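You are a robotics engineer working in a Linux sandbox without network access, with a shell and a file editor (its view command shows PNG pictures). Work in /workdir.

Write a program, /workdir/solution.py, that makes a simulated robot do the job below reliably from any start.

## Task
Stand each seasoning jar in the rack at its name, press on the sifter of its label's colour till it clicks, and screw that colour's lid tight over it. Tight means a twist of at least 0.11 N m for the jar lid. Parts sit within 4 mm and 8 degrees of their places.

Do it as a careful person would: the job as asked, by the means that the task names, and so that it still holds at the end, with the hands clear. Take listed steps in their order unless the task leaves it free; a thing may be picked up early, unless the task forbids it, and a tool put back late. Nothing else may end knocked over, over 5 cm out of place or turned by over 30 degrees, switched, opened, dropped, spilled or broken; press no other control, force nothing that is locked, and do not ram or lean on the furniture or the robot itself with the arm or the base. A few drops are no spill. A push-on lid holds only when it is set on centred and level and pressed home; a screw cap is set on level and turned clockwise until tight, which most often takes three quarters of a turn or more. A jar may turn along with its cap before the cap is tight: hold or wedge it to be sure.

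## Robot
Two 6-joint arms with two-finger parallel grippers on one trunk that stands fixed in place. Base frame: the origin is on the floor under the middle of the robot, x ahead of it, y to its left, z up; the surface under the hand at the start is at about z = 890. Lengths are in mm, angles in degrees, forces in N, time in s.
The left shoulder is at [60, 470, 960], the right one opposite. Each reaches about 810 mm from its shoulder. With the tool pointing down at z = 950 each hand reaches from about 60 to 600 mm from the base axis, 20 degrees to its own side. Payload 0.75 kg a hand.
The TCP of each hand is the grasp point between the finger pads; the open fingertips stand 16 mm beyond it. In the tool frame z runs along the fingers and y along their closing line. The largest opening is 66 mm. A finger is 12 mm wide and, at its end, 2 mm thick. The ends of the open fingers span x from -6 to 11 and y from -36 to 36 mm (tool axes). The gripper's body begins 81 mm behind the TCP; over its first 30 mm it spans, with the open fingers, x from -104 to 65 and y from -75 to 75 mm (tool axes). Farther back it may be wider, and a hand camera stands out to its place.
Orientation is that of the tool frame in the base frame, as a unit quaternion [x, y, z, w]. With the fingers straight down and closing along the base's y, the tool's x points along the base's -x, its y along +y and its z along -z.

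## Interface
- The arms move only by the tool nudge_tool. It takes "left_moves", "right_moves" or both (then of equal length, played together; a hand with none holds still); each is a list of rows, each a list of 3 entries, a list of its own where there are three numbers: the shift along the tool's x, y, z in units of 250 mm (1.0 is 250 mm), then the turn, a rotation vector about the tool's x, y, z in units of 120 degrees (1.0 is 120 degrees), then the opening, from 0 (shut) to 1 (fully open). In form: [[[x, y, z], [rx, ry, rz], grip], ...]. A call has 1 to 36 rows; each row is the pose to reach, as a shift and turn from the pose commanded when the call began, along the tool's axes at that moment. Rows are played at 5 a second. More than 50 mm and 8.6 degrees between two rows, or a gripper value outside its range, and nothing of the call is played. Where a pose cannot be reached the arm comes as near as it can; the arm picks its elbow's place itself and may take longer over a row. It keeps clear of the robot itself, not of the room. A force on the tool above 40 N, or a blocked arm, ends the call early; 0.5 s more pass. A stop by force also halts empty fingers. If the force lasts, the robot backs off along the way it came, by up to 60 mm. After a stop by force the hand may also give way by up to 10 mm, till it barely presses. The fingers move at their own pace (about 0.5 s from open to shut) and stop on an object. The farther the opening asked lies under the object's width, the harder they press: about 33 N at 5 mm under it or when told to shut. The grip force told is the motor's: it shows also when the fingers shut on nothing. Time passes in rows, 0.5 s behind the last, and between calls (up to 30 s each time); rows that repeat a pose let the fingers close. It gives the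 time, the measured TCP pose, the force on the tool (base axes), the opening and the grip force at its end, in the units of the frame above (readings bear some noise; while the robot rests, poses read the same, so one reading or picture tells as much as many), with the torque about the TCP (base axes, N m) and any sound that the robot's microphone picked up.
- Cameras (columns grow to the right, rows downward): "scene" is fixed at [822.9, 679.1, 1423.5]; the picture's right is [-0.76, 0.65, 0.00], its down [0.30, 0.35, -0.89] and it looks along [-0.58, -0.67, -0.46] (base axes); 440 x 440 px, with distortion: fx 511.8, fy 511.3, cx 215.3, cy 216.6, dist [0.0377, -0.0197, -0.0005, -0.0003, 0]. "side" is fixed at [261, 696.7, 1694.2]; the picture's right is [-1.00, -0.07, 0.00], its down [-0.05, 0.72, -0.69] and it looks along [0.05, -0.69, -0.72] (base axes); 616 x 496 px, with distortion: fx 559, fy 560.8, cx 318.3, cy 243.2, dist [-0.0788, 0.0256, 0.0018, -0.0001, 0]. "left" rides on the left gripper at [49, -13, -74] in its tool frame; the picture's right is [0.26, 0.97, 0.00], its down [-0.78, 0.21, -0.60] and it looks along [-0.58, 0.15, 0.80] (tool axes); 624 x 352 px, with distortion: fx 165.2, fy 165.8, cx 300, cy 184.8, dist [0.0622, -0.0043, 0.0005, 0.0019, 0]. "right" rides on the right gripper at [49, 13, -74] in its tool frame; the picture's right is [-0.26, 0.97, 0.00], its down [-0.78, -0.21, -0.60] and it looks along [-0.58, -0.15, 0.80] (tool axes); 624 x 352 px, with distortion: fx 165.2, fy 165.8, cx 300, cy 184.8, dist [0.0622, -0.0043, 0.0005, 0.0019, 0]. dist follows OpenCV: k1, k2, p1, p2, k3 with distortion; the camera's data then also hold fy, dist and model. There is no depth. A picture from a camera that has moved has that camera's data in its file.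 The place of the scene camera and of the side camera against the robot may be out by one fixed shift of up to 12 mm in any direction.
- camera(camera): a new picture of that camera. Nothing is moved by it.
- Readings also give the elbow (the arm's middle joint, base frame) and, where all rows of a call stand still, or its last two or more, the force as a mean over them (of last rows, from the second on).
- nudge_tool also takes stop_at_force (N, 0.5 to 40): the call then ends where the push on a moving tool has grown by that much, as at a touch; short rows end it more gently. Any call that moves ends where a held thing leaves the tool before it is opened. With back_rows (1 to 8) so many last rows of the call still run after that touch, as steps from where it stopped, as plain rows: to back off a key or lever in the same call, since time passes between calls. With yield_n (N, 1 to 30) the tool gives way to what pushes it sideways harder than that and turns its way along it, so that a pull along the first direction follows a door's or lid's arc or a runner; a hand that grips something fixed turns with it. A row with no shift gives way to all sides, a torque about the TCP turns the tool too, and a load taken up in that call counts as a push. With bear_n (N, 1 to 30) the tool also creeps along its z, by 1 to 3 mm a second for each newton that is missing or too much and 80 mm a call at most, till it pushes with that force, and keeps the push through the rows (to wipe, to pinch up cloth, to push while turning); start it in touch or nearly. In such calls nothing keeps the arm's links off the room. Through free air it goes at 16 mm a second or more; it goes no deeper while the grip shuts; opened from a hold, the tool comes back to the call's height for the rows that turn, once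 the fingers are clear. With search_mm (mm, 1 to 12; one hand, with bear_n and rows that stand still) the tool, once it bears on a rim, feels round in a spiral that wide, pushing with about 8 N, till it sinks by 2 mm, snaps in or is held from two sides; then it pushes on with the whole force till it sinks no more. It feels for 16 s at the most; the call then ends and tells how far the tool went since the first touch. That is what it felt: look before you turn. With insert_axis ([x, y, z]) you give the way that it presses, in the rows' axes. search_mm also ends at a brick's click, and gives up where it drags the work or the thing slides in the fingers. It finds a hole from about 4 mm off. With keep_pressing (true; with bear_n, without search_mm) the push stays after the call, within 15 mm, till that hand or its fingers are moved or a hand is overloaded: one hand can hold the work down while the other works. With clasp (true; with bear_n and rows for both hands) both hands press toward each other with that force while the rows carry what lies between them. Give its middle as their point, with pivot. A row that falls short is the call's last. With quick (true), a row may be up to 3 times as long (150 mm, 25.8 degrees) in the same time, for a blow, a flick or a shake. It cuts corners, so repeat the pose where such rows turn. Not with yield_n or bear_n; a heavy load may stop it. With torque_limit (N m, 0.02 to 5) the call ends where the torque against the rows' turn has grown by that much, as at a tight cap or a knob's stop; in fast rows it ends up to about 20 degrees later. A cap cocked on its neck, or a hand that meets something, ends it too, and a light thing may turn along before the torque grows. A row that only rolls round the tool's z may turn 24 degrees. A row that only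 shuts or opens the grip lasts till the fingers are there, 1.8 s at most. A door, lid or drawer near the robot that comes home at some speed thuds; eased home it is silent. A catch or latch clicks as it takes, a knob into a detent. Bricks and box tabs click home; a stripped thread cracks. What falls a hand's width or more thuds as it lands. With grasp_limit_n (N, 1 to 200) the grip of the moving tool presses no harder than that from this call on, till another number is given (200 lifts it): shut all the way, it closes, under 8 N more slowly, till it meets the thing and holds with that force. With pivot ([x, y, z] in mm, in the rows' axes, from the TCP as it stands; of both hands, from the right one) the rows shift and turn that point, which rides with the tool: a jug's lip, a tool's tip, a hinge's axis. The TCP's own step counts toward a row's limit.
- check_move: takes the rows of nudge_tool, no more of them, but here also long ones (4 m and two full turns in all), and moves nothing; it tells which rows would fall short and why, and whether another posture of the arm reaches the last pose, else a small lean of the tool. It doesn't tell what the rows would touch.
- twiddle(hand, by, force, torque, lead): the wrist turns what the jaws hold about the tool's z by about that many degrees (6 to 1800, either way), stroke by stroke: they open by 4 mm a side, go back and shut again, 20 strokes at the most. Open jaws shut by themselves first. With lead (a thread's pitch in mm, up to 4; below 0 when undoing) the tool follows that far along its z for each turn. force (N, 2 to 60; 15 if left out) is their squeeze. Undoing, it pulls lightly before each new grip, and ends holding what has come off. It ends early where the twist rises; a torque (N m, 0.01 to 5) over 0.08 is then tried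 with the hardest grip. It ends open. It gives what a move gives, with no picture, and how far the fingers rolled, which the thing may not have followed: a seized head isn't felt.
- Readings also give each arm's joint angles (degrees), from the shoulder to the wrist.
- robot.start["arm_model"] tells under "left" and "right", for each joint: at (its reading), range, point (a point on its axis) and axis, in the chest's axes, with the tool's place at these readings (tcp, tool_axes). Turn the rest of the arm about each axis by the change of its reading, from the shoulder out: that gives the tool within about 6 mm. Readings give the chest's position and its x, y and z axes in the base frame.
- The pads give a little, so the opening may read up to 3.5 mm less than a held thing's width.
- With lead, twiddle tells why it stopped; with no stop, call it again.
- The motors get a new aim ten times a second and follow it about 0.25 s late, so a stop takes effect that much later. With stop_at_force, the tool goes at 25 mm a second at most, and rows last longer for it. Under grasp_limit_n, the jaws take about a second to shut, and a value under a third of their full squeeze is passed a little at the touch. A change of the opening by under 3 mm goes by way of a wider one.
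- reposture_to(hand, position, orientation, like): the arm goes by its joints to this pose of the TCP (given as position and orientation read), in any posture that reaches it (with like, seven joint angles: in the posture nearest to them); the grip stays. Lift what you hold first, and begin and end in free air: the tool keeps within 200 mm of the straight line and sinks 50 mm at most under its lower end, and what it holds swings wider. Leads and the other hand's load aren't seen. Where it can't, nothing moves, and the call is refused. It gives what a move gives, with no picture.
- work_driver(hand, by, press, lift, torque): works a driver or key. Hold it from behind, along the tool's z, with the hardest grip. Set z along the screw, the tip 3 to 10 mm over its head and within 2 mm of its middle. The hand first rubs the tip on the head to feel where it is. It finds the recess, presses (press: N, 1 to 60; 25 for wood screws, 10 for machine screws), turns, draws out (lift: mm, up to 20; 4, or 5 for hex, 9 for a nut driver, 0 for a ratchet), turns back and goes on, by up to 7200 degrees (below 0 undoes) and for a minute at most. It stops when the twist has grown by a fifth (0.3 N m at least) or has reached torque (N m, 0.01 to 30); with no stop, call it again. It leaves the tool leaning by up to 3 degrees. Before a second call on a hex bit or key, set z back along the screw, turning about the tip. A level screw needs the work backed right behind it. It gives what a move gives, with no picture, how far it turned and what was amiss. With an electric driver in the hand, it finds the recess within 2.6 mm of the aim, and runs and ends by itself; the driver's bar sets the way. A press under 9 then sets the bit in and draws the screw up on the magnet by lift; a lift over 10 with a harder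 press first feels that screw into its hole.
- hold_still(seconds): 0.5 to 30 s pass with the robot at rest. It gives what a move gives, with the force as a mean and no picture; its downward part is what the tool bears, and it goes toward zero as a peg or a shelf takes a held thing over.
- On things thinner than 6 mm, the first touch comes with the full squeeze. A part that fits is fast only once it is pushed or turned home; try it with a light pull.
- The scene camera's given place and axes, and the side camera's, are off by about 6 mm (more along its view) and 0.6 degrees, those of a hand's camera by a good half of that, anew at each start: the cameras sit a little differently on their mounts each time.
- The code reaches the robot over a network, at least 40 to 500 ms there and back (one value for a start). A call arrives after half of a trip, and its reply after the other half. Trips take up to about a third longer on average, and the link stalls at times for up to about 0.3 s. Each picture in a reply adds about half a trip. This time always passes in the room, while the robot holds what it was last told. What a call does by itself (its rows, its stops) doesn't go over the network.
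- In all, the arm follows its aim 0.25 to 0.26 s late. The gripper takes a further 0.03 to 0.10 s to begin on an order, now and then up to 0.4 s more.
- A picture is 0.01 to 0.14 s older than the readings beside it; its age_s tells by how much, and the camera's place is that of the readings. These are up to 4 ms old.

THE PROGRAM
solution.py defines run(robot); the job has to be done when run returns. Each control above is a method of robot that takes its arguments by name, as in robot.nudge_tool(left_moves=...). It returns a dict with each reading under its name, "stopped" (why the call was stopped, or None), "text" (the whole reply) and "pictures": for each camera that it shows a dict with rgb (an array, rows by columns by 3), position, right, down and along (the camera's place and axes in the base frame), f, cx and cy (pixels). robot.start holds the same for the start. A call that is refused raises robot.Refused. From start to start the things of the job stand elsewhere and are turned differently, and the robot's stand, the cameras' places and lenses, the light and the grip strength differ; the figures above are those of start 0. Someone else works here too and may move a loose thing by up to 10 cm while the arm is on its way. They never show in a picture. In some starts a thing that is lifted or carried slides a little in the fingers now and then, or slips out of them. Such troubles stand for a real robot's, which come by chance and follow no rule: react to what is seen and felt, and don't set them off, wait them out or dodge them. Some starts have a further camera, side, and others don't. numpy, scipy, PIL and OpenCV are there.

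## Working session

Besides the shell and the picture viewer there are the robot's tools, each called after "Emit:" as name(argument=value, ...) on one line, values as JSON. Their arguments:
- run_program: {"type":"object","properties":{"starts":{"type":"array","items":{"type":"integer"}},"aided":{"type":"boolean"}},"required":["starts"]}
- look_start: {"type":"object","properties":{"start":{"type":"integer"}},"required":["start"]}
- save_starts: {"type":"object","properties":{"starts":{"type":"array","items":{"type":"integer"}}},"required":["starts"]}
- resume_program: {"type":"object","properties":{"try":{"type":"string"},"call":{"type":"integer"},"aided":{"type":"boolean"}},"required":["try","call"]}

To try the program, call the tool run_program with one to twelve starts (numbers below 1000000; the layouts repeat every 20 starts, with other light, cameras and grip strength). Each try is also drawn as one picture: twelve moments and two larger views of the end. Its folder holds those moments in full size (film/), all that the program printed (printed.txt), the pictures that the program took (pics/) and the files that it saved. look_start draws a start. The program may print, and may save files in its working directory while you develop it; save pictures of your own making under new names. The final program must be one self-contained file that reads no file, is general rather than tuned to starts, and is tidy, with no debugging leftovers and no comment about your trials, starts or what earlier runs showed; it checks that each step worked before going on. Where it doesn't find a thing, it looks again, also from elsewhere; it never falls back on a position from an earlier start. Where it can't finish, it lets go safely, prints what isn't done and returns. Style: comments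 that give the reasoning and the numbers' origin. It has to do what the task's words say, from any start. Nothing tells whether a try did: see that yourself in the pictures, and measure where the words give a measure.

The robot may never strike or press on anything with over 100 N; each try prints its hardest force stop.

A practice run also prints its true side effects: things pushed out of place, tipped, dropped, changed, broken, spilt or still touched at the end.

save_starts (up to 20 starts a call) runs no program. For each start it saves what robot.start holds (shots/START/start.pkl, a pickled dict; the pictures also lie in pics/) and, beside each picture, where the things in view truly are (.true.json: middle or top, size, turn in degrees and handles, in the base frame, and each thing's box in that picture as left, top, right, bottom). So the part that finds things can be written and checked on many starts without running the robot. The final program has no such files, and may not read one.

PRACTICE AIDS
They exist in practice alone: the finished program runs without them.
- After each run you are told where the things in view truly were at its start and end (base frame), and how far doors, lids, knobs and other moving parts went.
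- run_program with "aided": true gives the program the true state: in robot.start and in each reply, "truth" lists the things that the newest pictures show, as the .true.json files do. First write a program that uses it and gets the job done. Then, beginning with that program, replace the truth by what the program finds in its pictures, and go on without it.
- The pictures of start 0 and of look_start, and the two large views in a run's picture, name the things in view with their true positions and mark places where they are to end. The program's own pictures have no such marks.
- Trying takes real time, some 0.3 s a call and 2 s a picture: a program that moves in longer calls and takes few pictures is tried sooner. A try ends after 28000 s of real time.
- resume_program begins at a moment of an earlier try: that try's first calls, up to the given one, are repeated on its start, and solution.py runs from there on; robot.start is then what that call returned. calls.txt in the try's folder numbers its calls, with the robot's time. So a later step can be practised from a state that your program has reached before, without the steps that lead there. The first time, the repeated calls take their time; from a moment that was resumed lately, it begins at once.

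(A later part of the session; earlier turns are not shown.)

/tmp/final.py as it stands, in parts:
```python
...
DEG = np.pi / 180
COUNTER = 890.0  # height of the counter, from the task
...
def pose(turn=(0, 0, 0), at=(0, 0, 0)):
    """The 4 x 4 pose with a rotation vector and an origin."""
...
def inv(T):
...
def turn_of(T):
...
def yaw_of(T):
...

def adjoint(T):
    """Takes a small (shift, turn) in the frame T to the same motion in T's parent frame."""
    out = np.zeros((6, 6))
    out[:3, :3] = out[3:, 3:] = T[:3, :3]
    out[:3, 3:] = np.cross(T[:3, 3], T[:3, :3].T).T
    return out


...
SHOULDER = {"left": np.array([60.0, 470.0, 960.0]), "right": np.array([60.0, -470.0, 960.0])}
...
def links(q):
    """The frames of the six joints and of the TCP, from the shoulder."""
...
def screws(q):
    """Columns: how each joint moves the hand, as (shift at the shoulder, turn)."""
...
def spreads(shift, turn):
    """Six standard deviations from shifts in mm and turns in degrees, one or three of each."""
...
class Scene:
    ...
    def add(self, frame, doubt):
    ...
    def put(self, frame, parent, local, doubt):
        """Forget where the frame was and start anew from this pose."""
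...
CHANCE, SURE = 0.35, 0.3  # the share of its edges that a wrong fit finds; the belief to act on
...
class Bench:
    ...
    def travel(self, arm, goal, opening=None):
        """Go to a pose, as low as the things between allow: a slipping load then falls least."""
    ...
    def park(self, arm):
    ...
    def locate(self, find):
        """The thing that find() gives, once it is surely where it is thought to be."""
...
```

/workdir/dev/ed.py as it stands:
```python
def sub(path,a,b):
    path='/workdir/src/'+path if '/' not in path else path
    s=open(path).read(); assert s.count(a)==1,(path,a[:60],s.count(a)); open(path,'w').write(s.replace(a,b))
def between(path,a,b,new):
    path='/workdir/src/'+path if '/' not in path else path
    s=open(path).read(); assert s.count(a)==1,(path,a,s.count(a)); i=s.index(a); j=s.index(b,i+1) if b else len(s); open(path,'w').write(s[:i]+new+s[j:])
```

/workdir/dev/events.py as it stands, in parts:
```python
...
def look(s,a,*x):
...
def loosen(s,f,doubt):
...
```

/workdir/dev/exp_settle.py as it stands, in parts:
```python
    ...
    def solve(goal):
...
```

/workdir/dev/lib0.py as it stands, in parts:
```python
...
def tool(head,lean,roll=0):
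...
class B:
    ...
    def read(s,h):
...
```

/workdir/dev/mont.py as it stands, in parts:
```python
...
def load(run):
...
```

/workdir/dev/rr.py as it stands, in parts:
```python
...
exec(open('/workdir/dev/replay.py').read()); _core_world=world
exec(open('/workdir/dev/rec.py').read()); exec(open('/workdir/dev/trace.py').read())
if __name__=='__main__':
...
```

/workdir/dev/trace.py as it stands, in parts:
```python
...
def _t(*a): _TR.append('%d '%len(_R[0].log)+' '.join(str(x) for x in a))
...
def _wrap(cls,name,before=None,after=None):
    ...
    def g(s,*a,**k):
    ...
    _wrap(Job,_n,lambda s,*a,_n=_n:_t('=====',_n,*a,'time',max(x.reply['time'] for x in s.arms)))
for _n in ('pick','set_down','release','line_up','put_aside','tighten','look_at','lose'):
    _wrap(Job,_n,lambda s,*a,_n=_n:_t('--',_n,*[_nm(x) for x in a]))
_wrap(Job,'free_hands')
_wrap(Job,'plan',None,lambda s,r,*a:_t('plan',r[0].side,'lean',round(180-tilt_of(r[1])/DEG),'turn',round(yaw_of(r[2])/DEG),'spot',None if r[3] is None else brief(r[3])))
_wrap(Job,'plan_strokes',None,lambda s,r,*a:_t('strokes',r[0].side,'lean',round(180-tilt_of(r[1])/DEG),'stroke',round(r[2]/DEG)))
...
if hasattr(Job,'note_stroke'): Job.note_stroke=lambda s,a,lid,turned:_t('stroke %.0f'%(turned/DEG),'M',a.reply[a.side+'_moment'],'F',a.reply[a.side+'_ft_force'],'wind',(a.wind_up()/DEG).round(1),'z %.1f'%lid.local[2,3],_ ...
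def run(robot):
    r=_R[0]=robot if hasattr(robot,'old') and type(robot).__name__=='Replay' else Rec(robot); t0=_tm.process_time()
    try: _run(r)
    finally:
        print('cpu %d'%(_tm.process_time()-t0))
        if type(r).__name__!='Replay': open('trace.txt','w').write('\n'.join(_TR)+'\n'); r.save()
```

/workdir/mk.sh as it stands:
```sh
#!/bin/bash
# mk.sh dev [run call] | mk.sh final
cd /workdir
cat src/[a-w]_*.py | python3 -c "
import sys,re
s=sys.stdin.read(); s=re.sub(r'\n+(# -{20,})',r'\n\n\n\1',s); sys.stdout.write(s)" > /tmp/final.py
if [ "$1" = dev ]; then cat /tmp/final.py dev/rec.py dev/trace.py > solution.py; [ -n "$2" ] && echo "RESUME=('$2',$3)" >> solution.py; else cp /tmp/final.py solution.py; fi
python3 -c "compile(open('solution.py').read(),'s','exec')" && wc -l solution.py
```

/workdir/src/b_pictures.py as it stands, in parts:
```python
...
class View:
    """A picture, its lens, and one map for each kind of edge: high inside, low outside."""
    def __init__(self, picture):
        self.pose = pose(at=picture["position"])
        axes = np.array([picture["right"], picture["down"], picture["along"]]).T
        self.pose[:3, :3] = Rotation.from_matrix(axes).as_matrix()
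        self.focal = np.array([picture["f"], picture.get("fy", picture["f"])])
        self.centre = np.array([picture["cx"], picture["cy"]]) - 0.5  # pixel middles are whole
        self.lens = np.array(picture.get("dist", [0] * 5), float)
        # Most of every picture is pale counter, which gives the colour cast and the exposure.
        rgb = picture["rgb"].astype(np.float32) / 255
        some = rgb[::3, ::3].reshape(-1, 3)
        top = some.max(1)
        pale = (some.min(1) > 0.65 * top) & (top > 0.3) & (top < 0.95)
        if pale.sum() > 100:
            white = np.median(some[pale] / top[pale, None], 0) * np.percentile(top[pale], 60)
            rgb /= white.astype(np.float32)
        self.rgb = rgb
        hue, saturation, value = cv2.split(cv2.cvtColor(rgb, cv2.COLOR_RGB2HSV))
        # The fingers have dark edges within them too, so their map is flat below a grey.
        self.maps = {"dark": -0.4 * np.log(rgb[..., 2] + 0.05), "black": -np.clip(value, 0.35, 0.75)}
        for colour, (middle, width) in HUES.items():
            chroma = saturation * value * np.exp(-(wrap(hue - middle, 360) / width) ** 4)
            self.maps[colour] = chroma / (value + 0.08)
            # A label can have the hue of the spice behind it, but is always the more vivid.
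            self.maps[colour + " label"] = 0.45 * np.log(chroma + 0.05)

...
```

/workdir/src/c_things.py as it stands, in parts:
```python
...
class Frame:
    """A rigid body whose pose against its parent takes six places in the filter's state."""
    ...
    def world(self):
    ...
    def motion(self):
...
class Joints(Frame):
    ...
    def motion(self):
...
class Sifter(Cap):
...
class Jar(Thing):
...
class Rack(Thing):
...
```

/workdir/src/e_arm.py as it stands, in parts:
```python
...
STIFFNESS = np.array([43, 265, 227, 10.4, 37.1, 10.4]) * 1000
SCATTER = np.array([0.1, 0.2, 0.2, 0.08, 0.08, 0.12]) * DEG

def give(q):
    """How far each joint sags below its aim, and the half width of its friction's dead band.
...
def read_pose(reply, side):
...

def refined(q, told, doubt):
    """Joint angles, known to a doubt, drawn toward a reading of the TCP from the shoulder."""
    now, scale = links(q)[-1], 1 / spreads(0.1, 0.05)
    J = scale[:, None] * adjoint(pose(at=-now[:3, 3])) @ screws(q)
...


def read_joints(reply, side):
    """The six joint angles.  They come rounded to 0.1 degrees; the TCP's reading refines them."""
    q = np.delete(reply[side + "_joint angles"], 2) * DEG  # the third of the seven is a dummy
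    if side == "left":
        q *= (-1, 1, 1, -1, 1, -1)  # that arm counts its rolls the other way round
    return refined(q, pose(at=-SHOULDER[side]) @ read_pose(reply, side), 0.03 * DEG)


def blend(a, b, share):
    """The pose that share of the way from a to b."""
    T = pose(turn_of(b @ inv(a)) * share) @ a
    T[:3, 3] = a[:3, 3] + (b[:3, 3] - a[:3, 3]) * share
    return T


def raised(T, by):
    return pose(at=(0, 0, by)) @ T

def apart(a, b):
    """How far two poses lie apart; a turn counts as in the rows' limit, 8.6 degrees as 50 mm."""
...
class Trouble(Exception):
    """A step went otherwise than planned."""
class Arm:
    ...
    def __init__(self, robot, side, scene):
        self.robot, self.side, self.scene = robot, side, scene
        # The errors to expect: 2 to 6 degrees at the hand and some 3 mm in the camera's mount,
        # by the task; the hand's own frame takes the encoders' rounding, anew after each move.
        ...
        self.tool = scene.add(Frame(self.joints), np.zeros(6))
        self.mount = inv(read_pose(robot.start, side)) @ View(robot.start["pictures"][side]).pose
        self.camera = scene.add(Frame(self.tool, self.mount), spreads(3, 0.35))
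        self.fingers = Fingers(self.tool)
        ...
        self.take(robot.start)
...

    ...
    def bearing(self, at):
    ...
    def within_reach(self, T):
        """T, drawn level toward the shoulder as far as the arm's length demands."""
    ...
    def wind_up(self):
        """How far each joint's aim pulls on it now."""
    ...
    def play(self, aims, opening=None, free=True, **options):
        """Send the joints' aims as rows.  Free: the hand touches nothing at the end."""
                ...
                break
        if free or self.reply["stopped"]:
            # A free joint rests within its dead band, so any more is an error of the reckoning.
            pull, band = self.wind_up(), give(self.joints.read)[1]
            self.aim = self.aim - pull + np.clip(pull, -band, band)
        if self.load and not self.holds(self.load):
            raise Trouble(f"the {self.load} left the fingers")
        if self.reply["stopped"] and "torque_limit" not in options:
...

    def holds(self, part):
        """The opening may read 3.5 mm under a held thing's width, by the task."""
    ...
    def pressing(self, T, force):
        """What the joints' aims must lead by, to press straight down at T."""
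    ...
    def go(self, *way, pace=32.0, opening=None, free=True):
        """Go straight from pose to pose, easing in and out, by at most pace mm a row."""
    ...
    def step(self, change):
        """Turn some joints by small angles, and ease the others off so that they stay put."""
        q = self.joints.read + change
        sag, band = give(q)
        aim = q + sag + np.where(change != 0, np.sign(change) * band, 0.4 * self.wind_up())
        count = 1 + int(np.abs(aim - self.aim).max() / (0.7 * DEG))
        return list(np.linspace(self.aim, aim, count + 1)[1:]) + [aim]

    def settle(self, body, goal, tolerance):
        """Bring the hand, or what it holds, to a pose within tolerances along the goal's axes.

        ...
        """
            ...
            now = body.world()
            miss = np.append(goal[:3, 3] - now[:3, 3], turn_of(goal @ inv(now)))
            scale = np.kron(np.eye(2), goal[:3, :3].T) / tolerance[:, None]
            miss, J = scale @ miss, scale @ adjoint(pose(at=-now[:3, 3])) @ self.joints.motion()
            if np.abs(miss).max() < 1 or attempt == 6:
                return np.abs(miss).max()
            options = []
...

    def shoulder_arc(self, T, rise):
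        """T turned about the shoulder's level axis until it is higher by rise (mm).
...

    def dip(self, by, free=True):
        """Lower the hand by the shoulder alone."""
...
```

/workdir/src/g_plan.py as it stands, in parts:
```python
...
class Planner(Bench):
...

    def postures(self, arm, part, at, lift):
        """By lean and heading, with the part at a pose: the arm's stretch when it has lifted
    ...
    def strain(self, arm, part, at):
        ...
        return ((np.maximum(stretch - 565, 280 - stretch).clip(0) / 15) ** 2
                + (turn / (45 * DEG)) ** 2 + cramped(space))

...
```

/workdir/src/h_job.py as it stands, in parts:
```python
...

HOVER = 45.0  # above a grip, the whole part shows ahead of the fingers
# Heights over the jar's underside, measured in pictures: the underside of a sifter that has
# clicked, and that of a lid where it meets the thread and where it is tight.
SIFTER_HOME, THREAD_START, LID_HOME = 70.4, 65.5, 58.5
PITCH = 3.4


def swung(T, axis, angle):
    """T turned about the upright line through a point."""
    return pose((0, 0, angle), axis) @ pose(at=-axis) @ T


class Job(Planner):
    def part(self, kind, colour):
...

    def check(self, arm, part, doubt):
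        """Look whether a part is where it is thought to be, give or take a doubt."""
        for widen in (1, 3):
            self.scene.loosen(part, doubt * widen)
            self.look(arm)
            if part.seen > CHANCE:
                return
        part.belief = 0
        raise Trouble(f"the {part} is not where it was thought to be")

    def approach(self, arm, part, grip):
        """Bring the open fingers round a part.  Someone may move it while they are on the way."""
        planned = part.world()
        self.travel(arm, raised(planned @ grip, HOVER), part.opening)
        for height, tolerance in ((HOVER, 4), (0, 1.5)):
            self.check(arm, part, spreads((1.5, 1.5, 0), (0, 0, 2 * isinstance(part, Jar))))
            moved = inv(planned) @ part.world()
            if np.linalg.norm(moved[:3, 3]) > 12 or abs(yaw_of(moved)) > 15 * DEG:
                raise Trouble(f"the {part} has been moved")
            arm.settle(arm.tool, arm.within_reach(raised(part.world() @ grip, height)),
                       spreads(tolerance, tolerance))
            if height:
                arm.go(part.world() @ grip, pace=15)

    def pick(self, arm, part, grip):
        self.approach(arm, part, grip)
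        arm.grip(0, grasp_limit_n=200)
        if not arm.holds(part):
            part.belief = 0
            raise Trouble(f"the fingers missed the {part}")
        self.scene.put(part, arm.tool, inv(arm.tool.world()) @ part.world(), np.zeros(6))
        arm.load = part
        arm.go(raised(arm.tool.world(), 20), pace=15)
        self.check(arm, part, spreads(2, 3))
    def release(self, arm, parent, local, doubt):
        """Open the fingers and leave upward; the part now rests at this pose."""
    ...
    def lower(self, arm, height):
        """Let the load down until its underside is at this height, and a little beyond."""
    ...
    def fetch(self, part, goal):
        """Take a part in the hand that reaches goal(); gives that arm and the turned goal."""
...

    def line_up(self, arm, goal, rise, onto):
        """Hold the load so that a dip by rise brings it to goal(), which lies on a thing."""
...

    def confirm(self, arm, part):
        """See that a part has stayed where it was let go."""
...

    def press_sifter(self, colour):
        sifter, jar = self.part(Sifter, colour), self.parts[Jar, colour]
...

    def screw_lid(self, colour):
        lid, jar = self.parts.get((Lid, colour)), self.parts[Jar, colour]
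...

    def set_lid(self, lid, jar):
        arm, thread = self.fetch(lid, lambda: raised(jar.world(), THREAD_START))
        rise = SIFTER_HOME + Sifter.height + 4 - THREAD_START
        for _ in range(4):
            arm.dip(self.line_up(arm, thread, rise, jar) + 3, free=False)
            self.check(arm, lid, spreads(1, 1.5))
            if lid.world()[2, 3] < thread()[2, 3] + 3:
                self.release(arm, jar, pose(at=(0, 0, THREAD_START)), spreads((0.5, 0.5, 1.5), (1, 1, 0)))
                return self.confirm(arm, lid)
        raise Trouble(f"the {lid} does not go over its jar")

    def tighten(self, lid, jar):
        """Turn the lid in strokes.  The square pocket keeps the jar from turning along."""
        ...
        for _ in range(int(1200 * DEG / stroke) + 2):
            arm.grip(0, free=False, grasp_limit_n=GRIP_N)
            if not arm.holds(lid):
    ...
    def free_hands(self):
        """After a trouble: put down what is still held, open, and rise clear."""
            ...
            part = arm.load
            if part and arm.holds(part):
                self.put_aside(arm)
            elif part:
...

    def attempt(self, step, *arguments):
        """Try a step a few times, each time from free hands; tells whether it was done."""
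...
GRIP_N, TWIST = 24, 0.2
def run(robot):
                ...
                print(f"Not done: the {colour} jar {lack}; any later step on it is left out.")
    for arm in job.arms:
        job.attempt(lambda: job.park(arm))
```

```bash
cd /workdir && cp -r src /tmp/src_013 && cat > /tmp/e.py <<'E'
exec(open('/workdir/dev/ed.py').read())
sub('e_arm.py',"SCATTER = np.array([0.1, 0.2, 0.2, 0.08, 0.08, 0.12]) * DEG","SCATTER = np.array([0.12, 0.25, 0.25, 0.15, 0.2, 0.15]) * DEG")
between('e_arm.py','def refined(','def blend(','''def read_joints(reply, side):
    """The six joint angles.  They come rounded to 0.1 degrees; the TCP's reading refines them."""
    q = np.delete(reply[side + "_joint angles"], 2) * DEG  # the third of the seven is a dummy
    if side == "left":
        q *= (-1, 1, 1, -1, 1, -1)  # that arm counts its rolls the other way round
    told, now = pose(at=-SHOULDER[side]) @ read_pose(reply, side), links(q)[-1]
    scale = 1 / spreads(0.1, 0.05)
    J = scale[:, None] * adjoint(pose(at=-now[:3, 3])) @ screws(q)
    return q + np.linalg.solve(J.T @ J + np.eye(6) / (0.03 * DEG) ** 2, J.T @ (scale * gap(now, told)))


def gap(a, b):
    """The shift and the turn from one pose to another, in their parent's axes."""
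    return np.append(b[:3, 3] - a[:3, 3], turn_of(b @ inv(a)))


''')
sub('e_arm.py','''        self.mount = inv(read_pose(robot.start, side)) @ View(robot.start["pictures"][side]).pose
        self.camera = scene.add(Frame(self.tool, self.mount), spreads(3, 0.35))''','''        mount = inv(read_pose(robot.start, side)) @ View(robot.start["pictures"][side]).pose
        self.camera = scene.add(Frame(self.tool, mount), spreads(4, 0.35))''')
sub('e_arm.py','and some 3 mm in the camera','and some 4 mm in the camera')
sub('e_arm.py','''        if free or self.reply["stopped"]:
            # A free joint rests within its dead band, so any more is an error of the reckoning.
            pull, band = self.wind_up(), give(self.joints.read)[1]
            self.aim = self.aim - pull + np.clip(pull, -band, band)
''','''        if free or self.reply["stopped"]:
            # A free joint rests within its dead band, so any more is an error of the reckoning.
            # A stop leaves the joints about as slack.
            pull, band = self.wind_up(), give(self.joints.read)[1]
            self.aim = self.aim - pull + np.clip(pull, -band, band)
''')
sub('e_arm.py','''        """Turn some joints by small angles, and ease the others off so that they stay put."""
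        q = self.joints.read + change
        sag, band = give(q)
        aim = q + sag + np.where(change != 0, np.sign(change) * band, 0.4 * self.wind_up())
''','''        """Aims that turn some joints by small angles and leave the others as they are.

        The light joints jump once they break loose, so their aims lead by less than the band.
        """
        q = self.joints.read + change
        sag, band = give(q)
        lead = np.sign(change) * band * (1, 1, 0.5, 0.5, 0.3, 0.7)
        aim = q + sag + np.where(change != 0, lead, self.wind_up())
''')
sub('e_arm.py','''            miss = np.append(goal[:3, 3] - now[:3, 3], turn_of(goal @ inv(now)))
            scale = np.kron(np.eye(2), goal[:3, :3].T) / tolerance[:, None]
            miss, J = scale @ miss, scale @ adjoint(pose(at=-now[:3, 3])) @ self.joints.motion()
''','''            scale = np.kron(np.eye(2), goal[:3, :3].T) / tolerance[:, None]
            miss = scale @ gap(now, goal)
            J = scale @ adjoint(pose(at=-now[:3, 3])) @ self.joints.motion()
''')
between('e_arm.py','    def dip(self','','''    def dip(self, by, onward=False):
        """Lower the hand by the shoulder alone.

        A first dip has to take up the friction, and so ends some 2 mm off.  An onward one finds
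        the joint wound up and is exact; where it meets something, it presses by under 1 N a mm.
        """
        lever = np.hypot(*(self.tool.world()[:2, 3] - self.base.local[:2, 3]))
        change = np.array([0, by / lever, 0, 0, 0, 0])
        if onward:
            shares = np.append(np.linspace(0, 1, 2 + int(by / 5))[1:], 1)
            self.play([self.aim + share * change for share in shares], free=False)
        else:
            self.play(self.step(change))
''')
sub('b_pictures.py','''        self.maps = {"dark": -0.4 * np.log(rgb[..., 2] + 0.05), "black": -np.clip(value, 0.35, 0.75)}''','''        self.maps = {"dark": -0.4 * np.log(rgb[..., 2] + 0.05),
                     "black": -np.clip(value, 0.35, 0.75)}''')
# planner: vary the grip after a trouble
sub('g_plan.py','''    def postures(self''','''    veer = 0.0  # the hand's favoured turn against the arm; a step that failed tries another

    def postures(self''')
sub('g_plan.py','+ (turn / (45 * DEG)) ** 2 + cramped','+ ((turn - self.veer) / (45 * DEG)) ** 2 + cramped')

between('h_job.py','HOVER = 45.0','def swung','''HOVER = 45.0  # above a grip, the whole part shows ahead of the fingers
RISE = 7.0  # a load is lined up this far over a rim, more than the joints' steps scatter
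# Heights over the jar's underside, measured in pictures: the underside of a sifter that has
# clicked, and that of a lid where it meets the thread and where it is tight.
SIFTER_HOME, THREAD_START, LID_HOME = 70.4, 65.5, 58.5
PITCH = 3.4  # the lid sinks by this in a turn
# The twist at which a stroke stops: the 0.11 N m asked, and nearly as much again since the
# motors' friction blurs the reading.  A grip of 24 N bears it, and still lets the lid find
# its own axis between the pads.
TWIST, LID_GRIP = 0.2, 24


''')
between('h_job.py','    def check(self','    def pick(self','''    def check(self, arm, part, doubt):
        """Look whether a part is where it is thought to be, give or take a doubt."""
        for spread in (doubt, spreads(4.5, 6) * (doubt > 0)):
            self.scene.loosen(part, spread)
            self.look(arm)
            if part.seen > CHANCE:
                return
        part.belief = 0
        raise Trouble(f"the {part} is not where it was thought to be")

    def approach(self, arm, part, grip):
        """Bring the open fingers round a part.  Someone may move it while they are on the way."""
        planned, square = part.world(), isinstance(part, Jar)
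        hover = raised(planned @ grip, HOVER)
        if square:  # from straight above, its labels would show edge-on
            hover = pose(at=25 * np.cross((0, 0, 1), hover[:3, 1])) @ hover
        self.travel(arm, hover, part.opening)
        for height, tolerance in ((HOVER, 4), (0, 1.5)):
            self.check(arm, part, spreads((1.5, 1.5, 0), (0, 0, 2 * square)))
            moved = inv(planned) @ part.world()
            if np.linalg.norm(moved[:3, 3]) > 12 or abs(yaw_of(moved)) > 15 * DEG:
                raise Trouble(f"the {part} has been moved")
            goal = arm.within_reach(raised(part.world() @ grip, height))
            if apart(arm.tool.world(), goal) > 15:
                arm.go(goal, pace=15)
            arm.settle(arm.tool, goal, spreads(tolerance, tolerance))
            if height:
                arm.go(part.world() @ grip, pace=15)

''')
sub('h_job.py','''        arm.load = part
''','''        arm.load, arm.heard = part, ""
''')
between('h_job.py','    def line_up(self','    def confirm(self','''    def line_up(self, arm, goal, rise):
        """Hold the load so that a dip by rise brings it to goal(); tells whether that worked."""
        part = arm.load
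        arm.go(arm.shoulder_arc(goal(), rise) @ inv(part.local), pace=10)
        # A jar has 1.4 mm and 3 degrees of play in its pocket, and the caps no more on the jar.
        tolerance = spreads((0.5, 0.5, 2.5), (1.2, 1.2, 0.8 if isinstance(part, Jar) else 5))
        for slack in (1.4, 1.6, 1.8, 2):
            arm.settle(part, arm.shoulder_arc(goal(), rise), tolerance)
            self.check(arm, part, spreads(0.3, 0.5))
            miss = inv(arm.shoulder_arc(goal(), rise)) @ part.world()
            if np.abs(gap(np.eye(4), miss) / tolerance).max() < slack:
                return True
        return False

    def put_in(self, arm, goal, onto, rim, depth):
        """Dip the load into or over a thing, whose rim it meets at this height above goal().

        It is sent on by depth below the rim, and is in once it has gone half of that.  A miss
        only rests it on the rim.  The pictures are least sure along the arm, so later tries
        aim a little short and a little beyond.
        """
        part = arm.load
        self.travel(arm, raised(goal(), rim + RISE + 12) @ inv(part.local))
        self.check(arm, part, spreads(2, 3))
        if max(onto.seen, self.rack.seen) < CHANCE:
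            self.rack.belief = 0
            raise Trouble(f"the {onto} is not where it was thought to be")
        outward = pose((0, 0, arm.bearing(goal()[:3, 3])))[:3, 0]
        for shift in (0, 0, 1.2, -1.2, 0, 2.2, -2.2):
            def aim():
                return pose(at=shift * outward) @ goal()

            def over_rim():
                return (part.world() - goal())[2, 3] - rim

            if not self.line_up(arm, aim, rim + RISE):
                continue
            arm.dip(max(1, over_rim() - 2.5))
            if np.hypot(*gap(part.world(), aim())[:2]) > 1.6:  # another joint has slipped
                continue
            arm.dip(over_rim() + depth, onward=True)
            self.check(arm, part, spreads(1, 1.5))
            if over_rim() < -depth / 2 or self.clicked(arm):
                return
        raise Trouble(f"the {part} does not fit the {onto}")

    def rack_jar(self, colour):
        jar, seat = self.part(Jar, colour), self.rack.seat(colour)
        self.locate(lambda: self.rack)
        arm, mouth = self.fetch(jar, lambda: raised(self.rack.world() @ seat, Rack.height - Rack.floor))
        self.put_in(arm, mouth, self.rack, 0, 8)
        if not self.lower(arm, COUNTER + Rack.floor):
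            raise Trouble(f"the {jar} jams in its pocket")
        self.release(arm, self.rack, seat, spreads((0.8, 0.8, 0.2), (0.3, 0.3, 2)))
        self.confirm(arm, jar)

''')
between('h_job.py','    def press_sifter(self','    def screw_lid(self','''    def clicked(self, arm):
        """Whether the sifter in the hand is fast: it snaps on, and pops when it comes off."""
        return isinstance(arm.load, Sifter) and arm.heard.rfind("snap") > arm.heard.rfind("pop")

    def leave_sifter(self, arm):
        sifter = arm.load
        self.release(arm, self.parts[Jar, sifter.colour], pose(at=(0, 0, SIFTER_HOME)),
                     spreads(0.3, (0.5, 0.5, 0)))
        self.confirm(arm, sifter)

    def press_sifter(self, colour):
        sifter, jar = self.part(Sifter, colour), self.parts[Jar, colour]
        if sifter.parent is jar:
            return
        self.locate(lambda: self.rack)
        arm, mouth = self.fetch(sifter, lambda: raised(jar.world(), Jar.height))
        self.put_in(arm, mouth, jar, 0, 6)
        resting = arm.aim
        for force in (4, 8, 12, 16):  # much more would slide the fingers down the sifter
            if not self.clicked(arm):
                arm.play([resting + arm.pressing(arm.tool.world(), force)] * 3, free=False)
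        arm.play(list(np.linspace(arm.aim, resting, 3)), free=False)
        if not self.clicked(arm):
            raise Trouble(f"the {sifter} does not click")
        self.leave_sifter(arm)

''')
between('h_job.py','    def set_lid(self','    def tighten(self','''    def set_lid(self, lid, jar):
        arm, thread = self.fetch(lid, lambda: raised(jar.world(), THREAD_START))
        rim = SIFTER_HOME + Sifter.height - THREAD_START
        self.put_in(arm, thread, jar, rim, rim + 1.5)
        if not self.lower(arm, thread()[2, 3]):
            raise Trouble(f"the {lid} does not reach the thread")
        self.release(arm, jar, pose(at=(0, 0, THREAD_START)), spreads((0.5, 0.5, 1.5), (1, 1, 0)))
        self.confirm(arm, lid)

''')
sub('h_job.py','grasp_limit_n=GRIP_N','grasp_limit_n=LID_GRIP')
sub('h_job.py','''            if part and arm.holds(part):
''','''            if self.clicked(arm):
                self.leave_sifter(arm)
            elif part and arm.holds(part):
''')
between('h_job.py','    def attempt(self','def run(','''    def withdraw(self):
        for arm in self.arms:
            self.park(arm)

    def attempt(self, step, *arguments):
        """Try a step a few times, each time from free hands; tells whether it was done."""
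        for veer in (0, 0, 40, -40, 0, 70, -70):
            self.veer = veer * DEG
            try:
                self.free_hands()
                step(*arguments)
                return True
            except (Trouble, self.arms[0].robot.Refused) as trouble:
                print(*step.__name__.split("_"), *arguments, "-", trouble)
        return False


''')
sub('h_job.py','''    for arm in job.arms:
        job.attempt(lambda: job.park(arm))''','''    job.attempt(job.withdraw)
''')
sub('/workdir/dev/trace.py',"'line_up',","'put_in',")
sub('/workdir/dev/trace.py',"_wrap(Job,'free_hands')","_wrap(Job,'free_hands')\n_wrap(Job,'line_up',None,lambda s,r,a,g,rise:_t('lined',r,'off',(a.load.world()-g())[:3,3].round(1)))")
E
python3 /tmp/e.py && grep -n "gap" src/*.py | head -30
```

```text
src/c_things.py:142:    def points(self, gap):
src/c_things.py:147:        return np.vstack([(finger + (0, gap / 2, 0)) * (1, side, 1) for side in (-1, 1)] + blocks)
src/c_things.py:149:    def open_to(self, gap):
src/c_things.py:150:        self.gap = gap
src/c_things.py:151:        self.solids = [solid((part + (0, gap / 2, 0)) * (1, side, 1))
src/c_things.py:156:        one[:, 0, 1] += self.gap / 2
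src/e_arm.py:39:    return q + np.linalg.solve(J.T @ J + np.eye(6) / (0.03 * DEG) ** 2, J.T @ (scale * gap(now, told)))
src/e_arm.py:42:def gap(a, b):
src/e_arm.py:89:        self.fingers.open_to(reply[self.side + "_finger_gap"])
src/e_arm.py:149:        return -5 < self.fingers.gap - 2 * part.radius < 4
src/e_arm.py:199:            miss = scale @ gap(now, goal)
src/h_job.py:111:            if np.abs(gap(np.eye(4), miss) / tolerance).max() < slack:
src/h_job.py:139:            if np.hypot(*gap(part.world(), aim())[:2]) > 1.6:  # another joint has slipped
```

```bash
cd /workdir && cat > /tmp/e.py <<'E'
exec(open('/workdir/dev/ed.py').read())
between('e_arm.py','def gap(a, b)','def blend(','')
sub('a_geometry.py','def adjoint(T):','''def difference(a, b):
    """The shift and the turn from one pose to another, in their parent's axes."""
    return np.append(b[:3, 3] - a[:3, 3], turn_of(b @ inv(a)))


def adjoint(T):''')
sub('e_arm.py','''    return q + np.linalg.solve(J.T @ J + np.eye(6) / (0.03 * DEG) ** 2, J.T @ (scale * gap(now, told)))''','''    miss = scale * difference(now, told)
    return q + np.linalg.solve(J.T @ J + np.eye(6) / (0.03 * DEG) ** 2, J.T @ miss)''')
sub('e_arm.py','miss = scale @ gap(now, goal)','miss = scale @ difference(now, goal)')
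between('h_job.py','    def line_up(self','    def rack_jar(self','''    def line_up(self, arm, goal, rise):
        """Hold the load so that a dip by rise brings it to goal(); tells whether that worked."""
        part = arm.load
        arm.go(arm.shoulder_arc(goal(), rise) @ inv(part.local), pace=10)
        # A jar has 1.4 mm and 3 degrees of play in its pocket, and the caps no more on the jar.
        tolerance = spreads((0.5, 0.5, 2.5), (1.2, 1.2, 0.8 if isinstance(part, Jar) else 5))
        for slack in (1.4, 1.6, 1.8, 2):
            arm.settle(part, arm.shoulder_arc(goal(), rise), tolerance)
            self.check(arm, part, spreads(0.3, 0.5))
            miss = difference(part.world(), arm.shoulder_arc(goal(), rise))
            if np.abs(miss / tolerance).max() < slack:
                return True
        return False

    def put_in(self, arm, goal, onto, rim, depth):
        """Dip the load into or over a thing, whose rim it meets at this height above goal().

        It is sent on by depth below the rim, and is in once it has gone half of that.  A miss
        only rests it on the rim.  The pictures are least sure along the arm, so later tries
        aim a little short and a little beyond.
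        """
        def aim():
            return pose(at=shift * outward) @ goal()

        def over_rim():
            return (part.world() - goal())[2, 3] - rim

        part, outward = arm.load, pose((0, 0, arm.bearing(goal()[:3, 3])))[:3, 0]
        self.travel(arm, raised(goal(), rim + RISE + 12) @ inv(part.local))
        self.check(arm, part, spreads(2, 3))
        if max(onto.seen, self.rack.seen) < CHANCE:
            self.rack.belief = 0
            raise Trouble(f"the {onto} is not where it was thought to be")
        for shift in (0, 0, 1.2, -1.2, 0, 2.2, -2.2):
            if not self.line_up(arm, aim, rim + RISE):
                continue
            arm.dip(max(1, over_rim() - 2.5))
            if np.hypot(*(part.world() - aim())[:2, 3]) > 1.6:  # another joint has slipped
                continue
            arm.dip(over_rim() + depth, onward=True)
            self.check(arm, part, spreads(1, 1.5))
            if over_rim() < -depth / 2 or self.clicked(arm):
                return
        raise Trouble(f"the {part} does not fit the {onto}")

''')
E
python3 /tmp/e.py && ./mk.sh dev && python3 -m pyflakes /tmp/final.py 2>&1 | head
```

```text
1550 solution.py
python3.13: No module named pyflakes
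```

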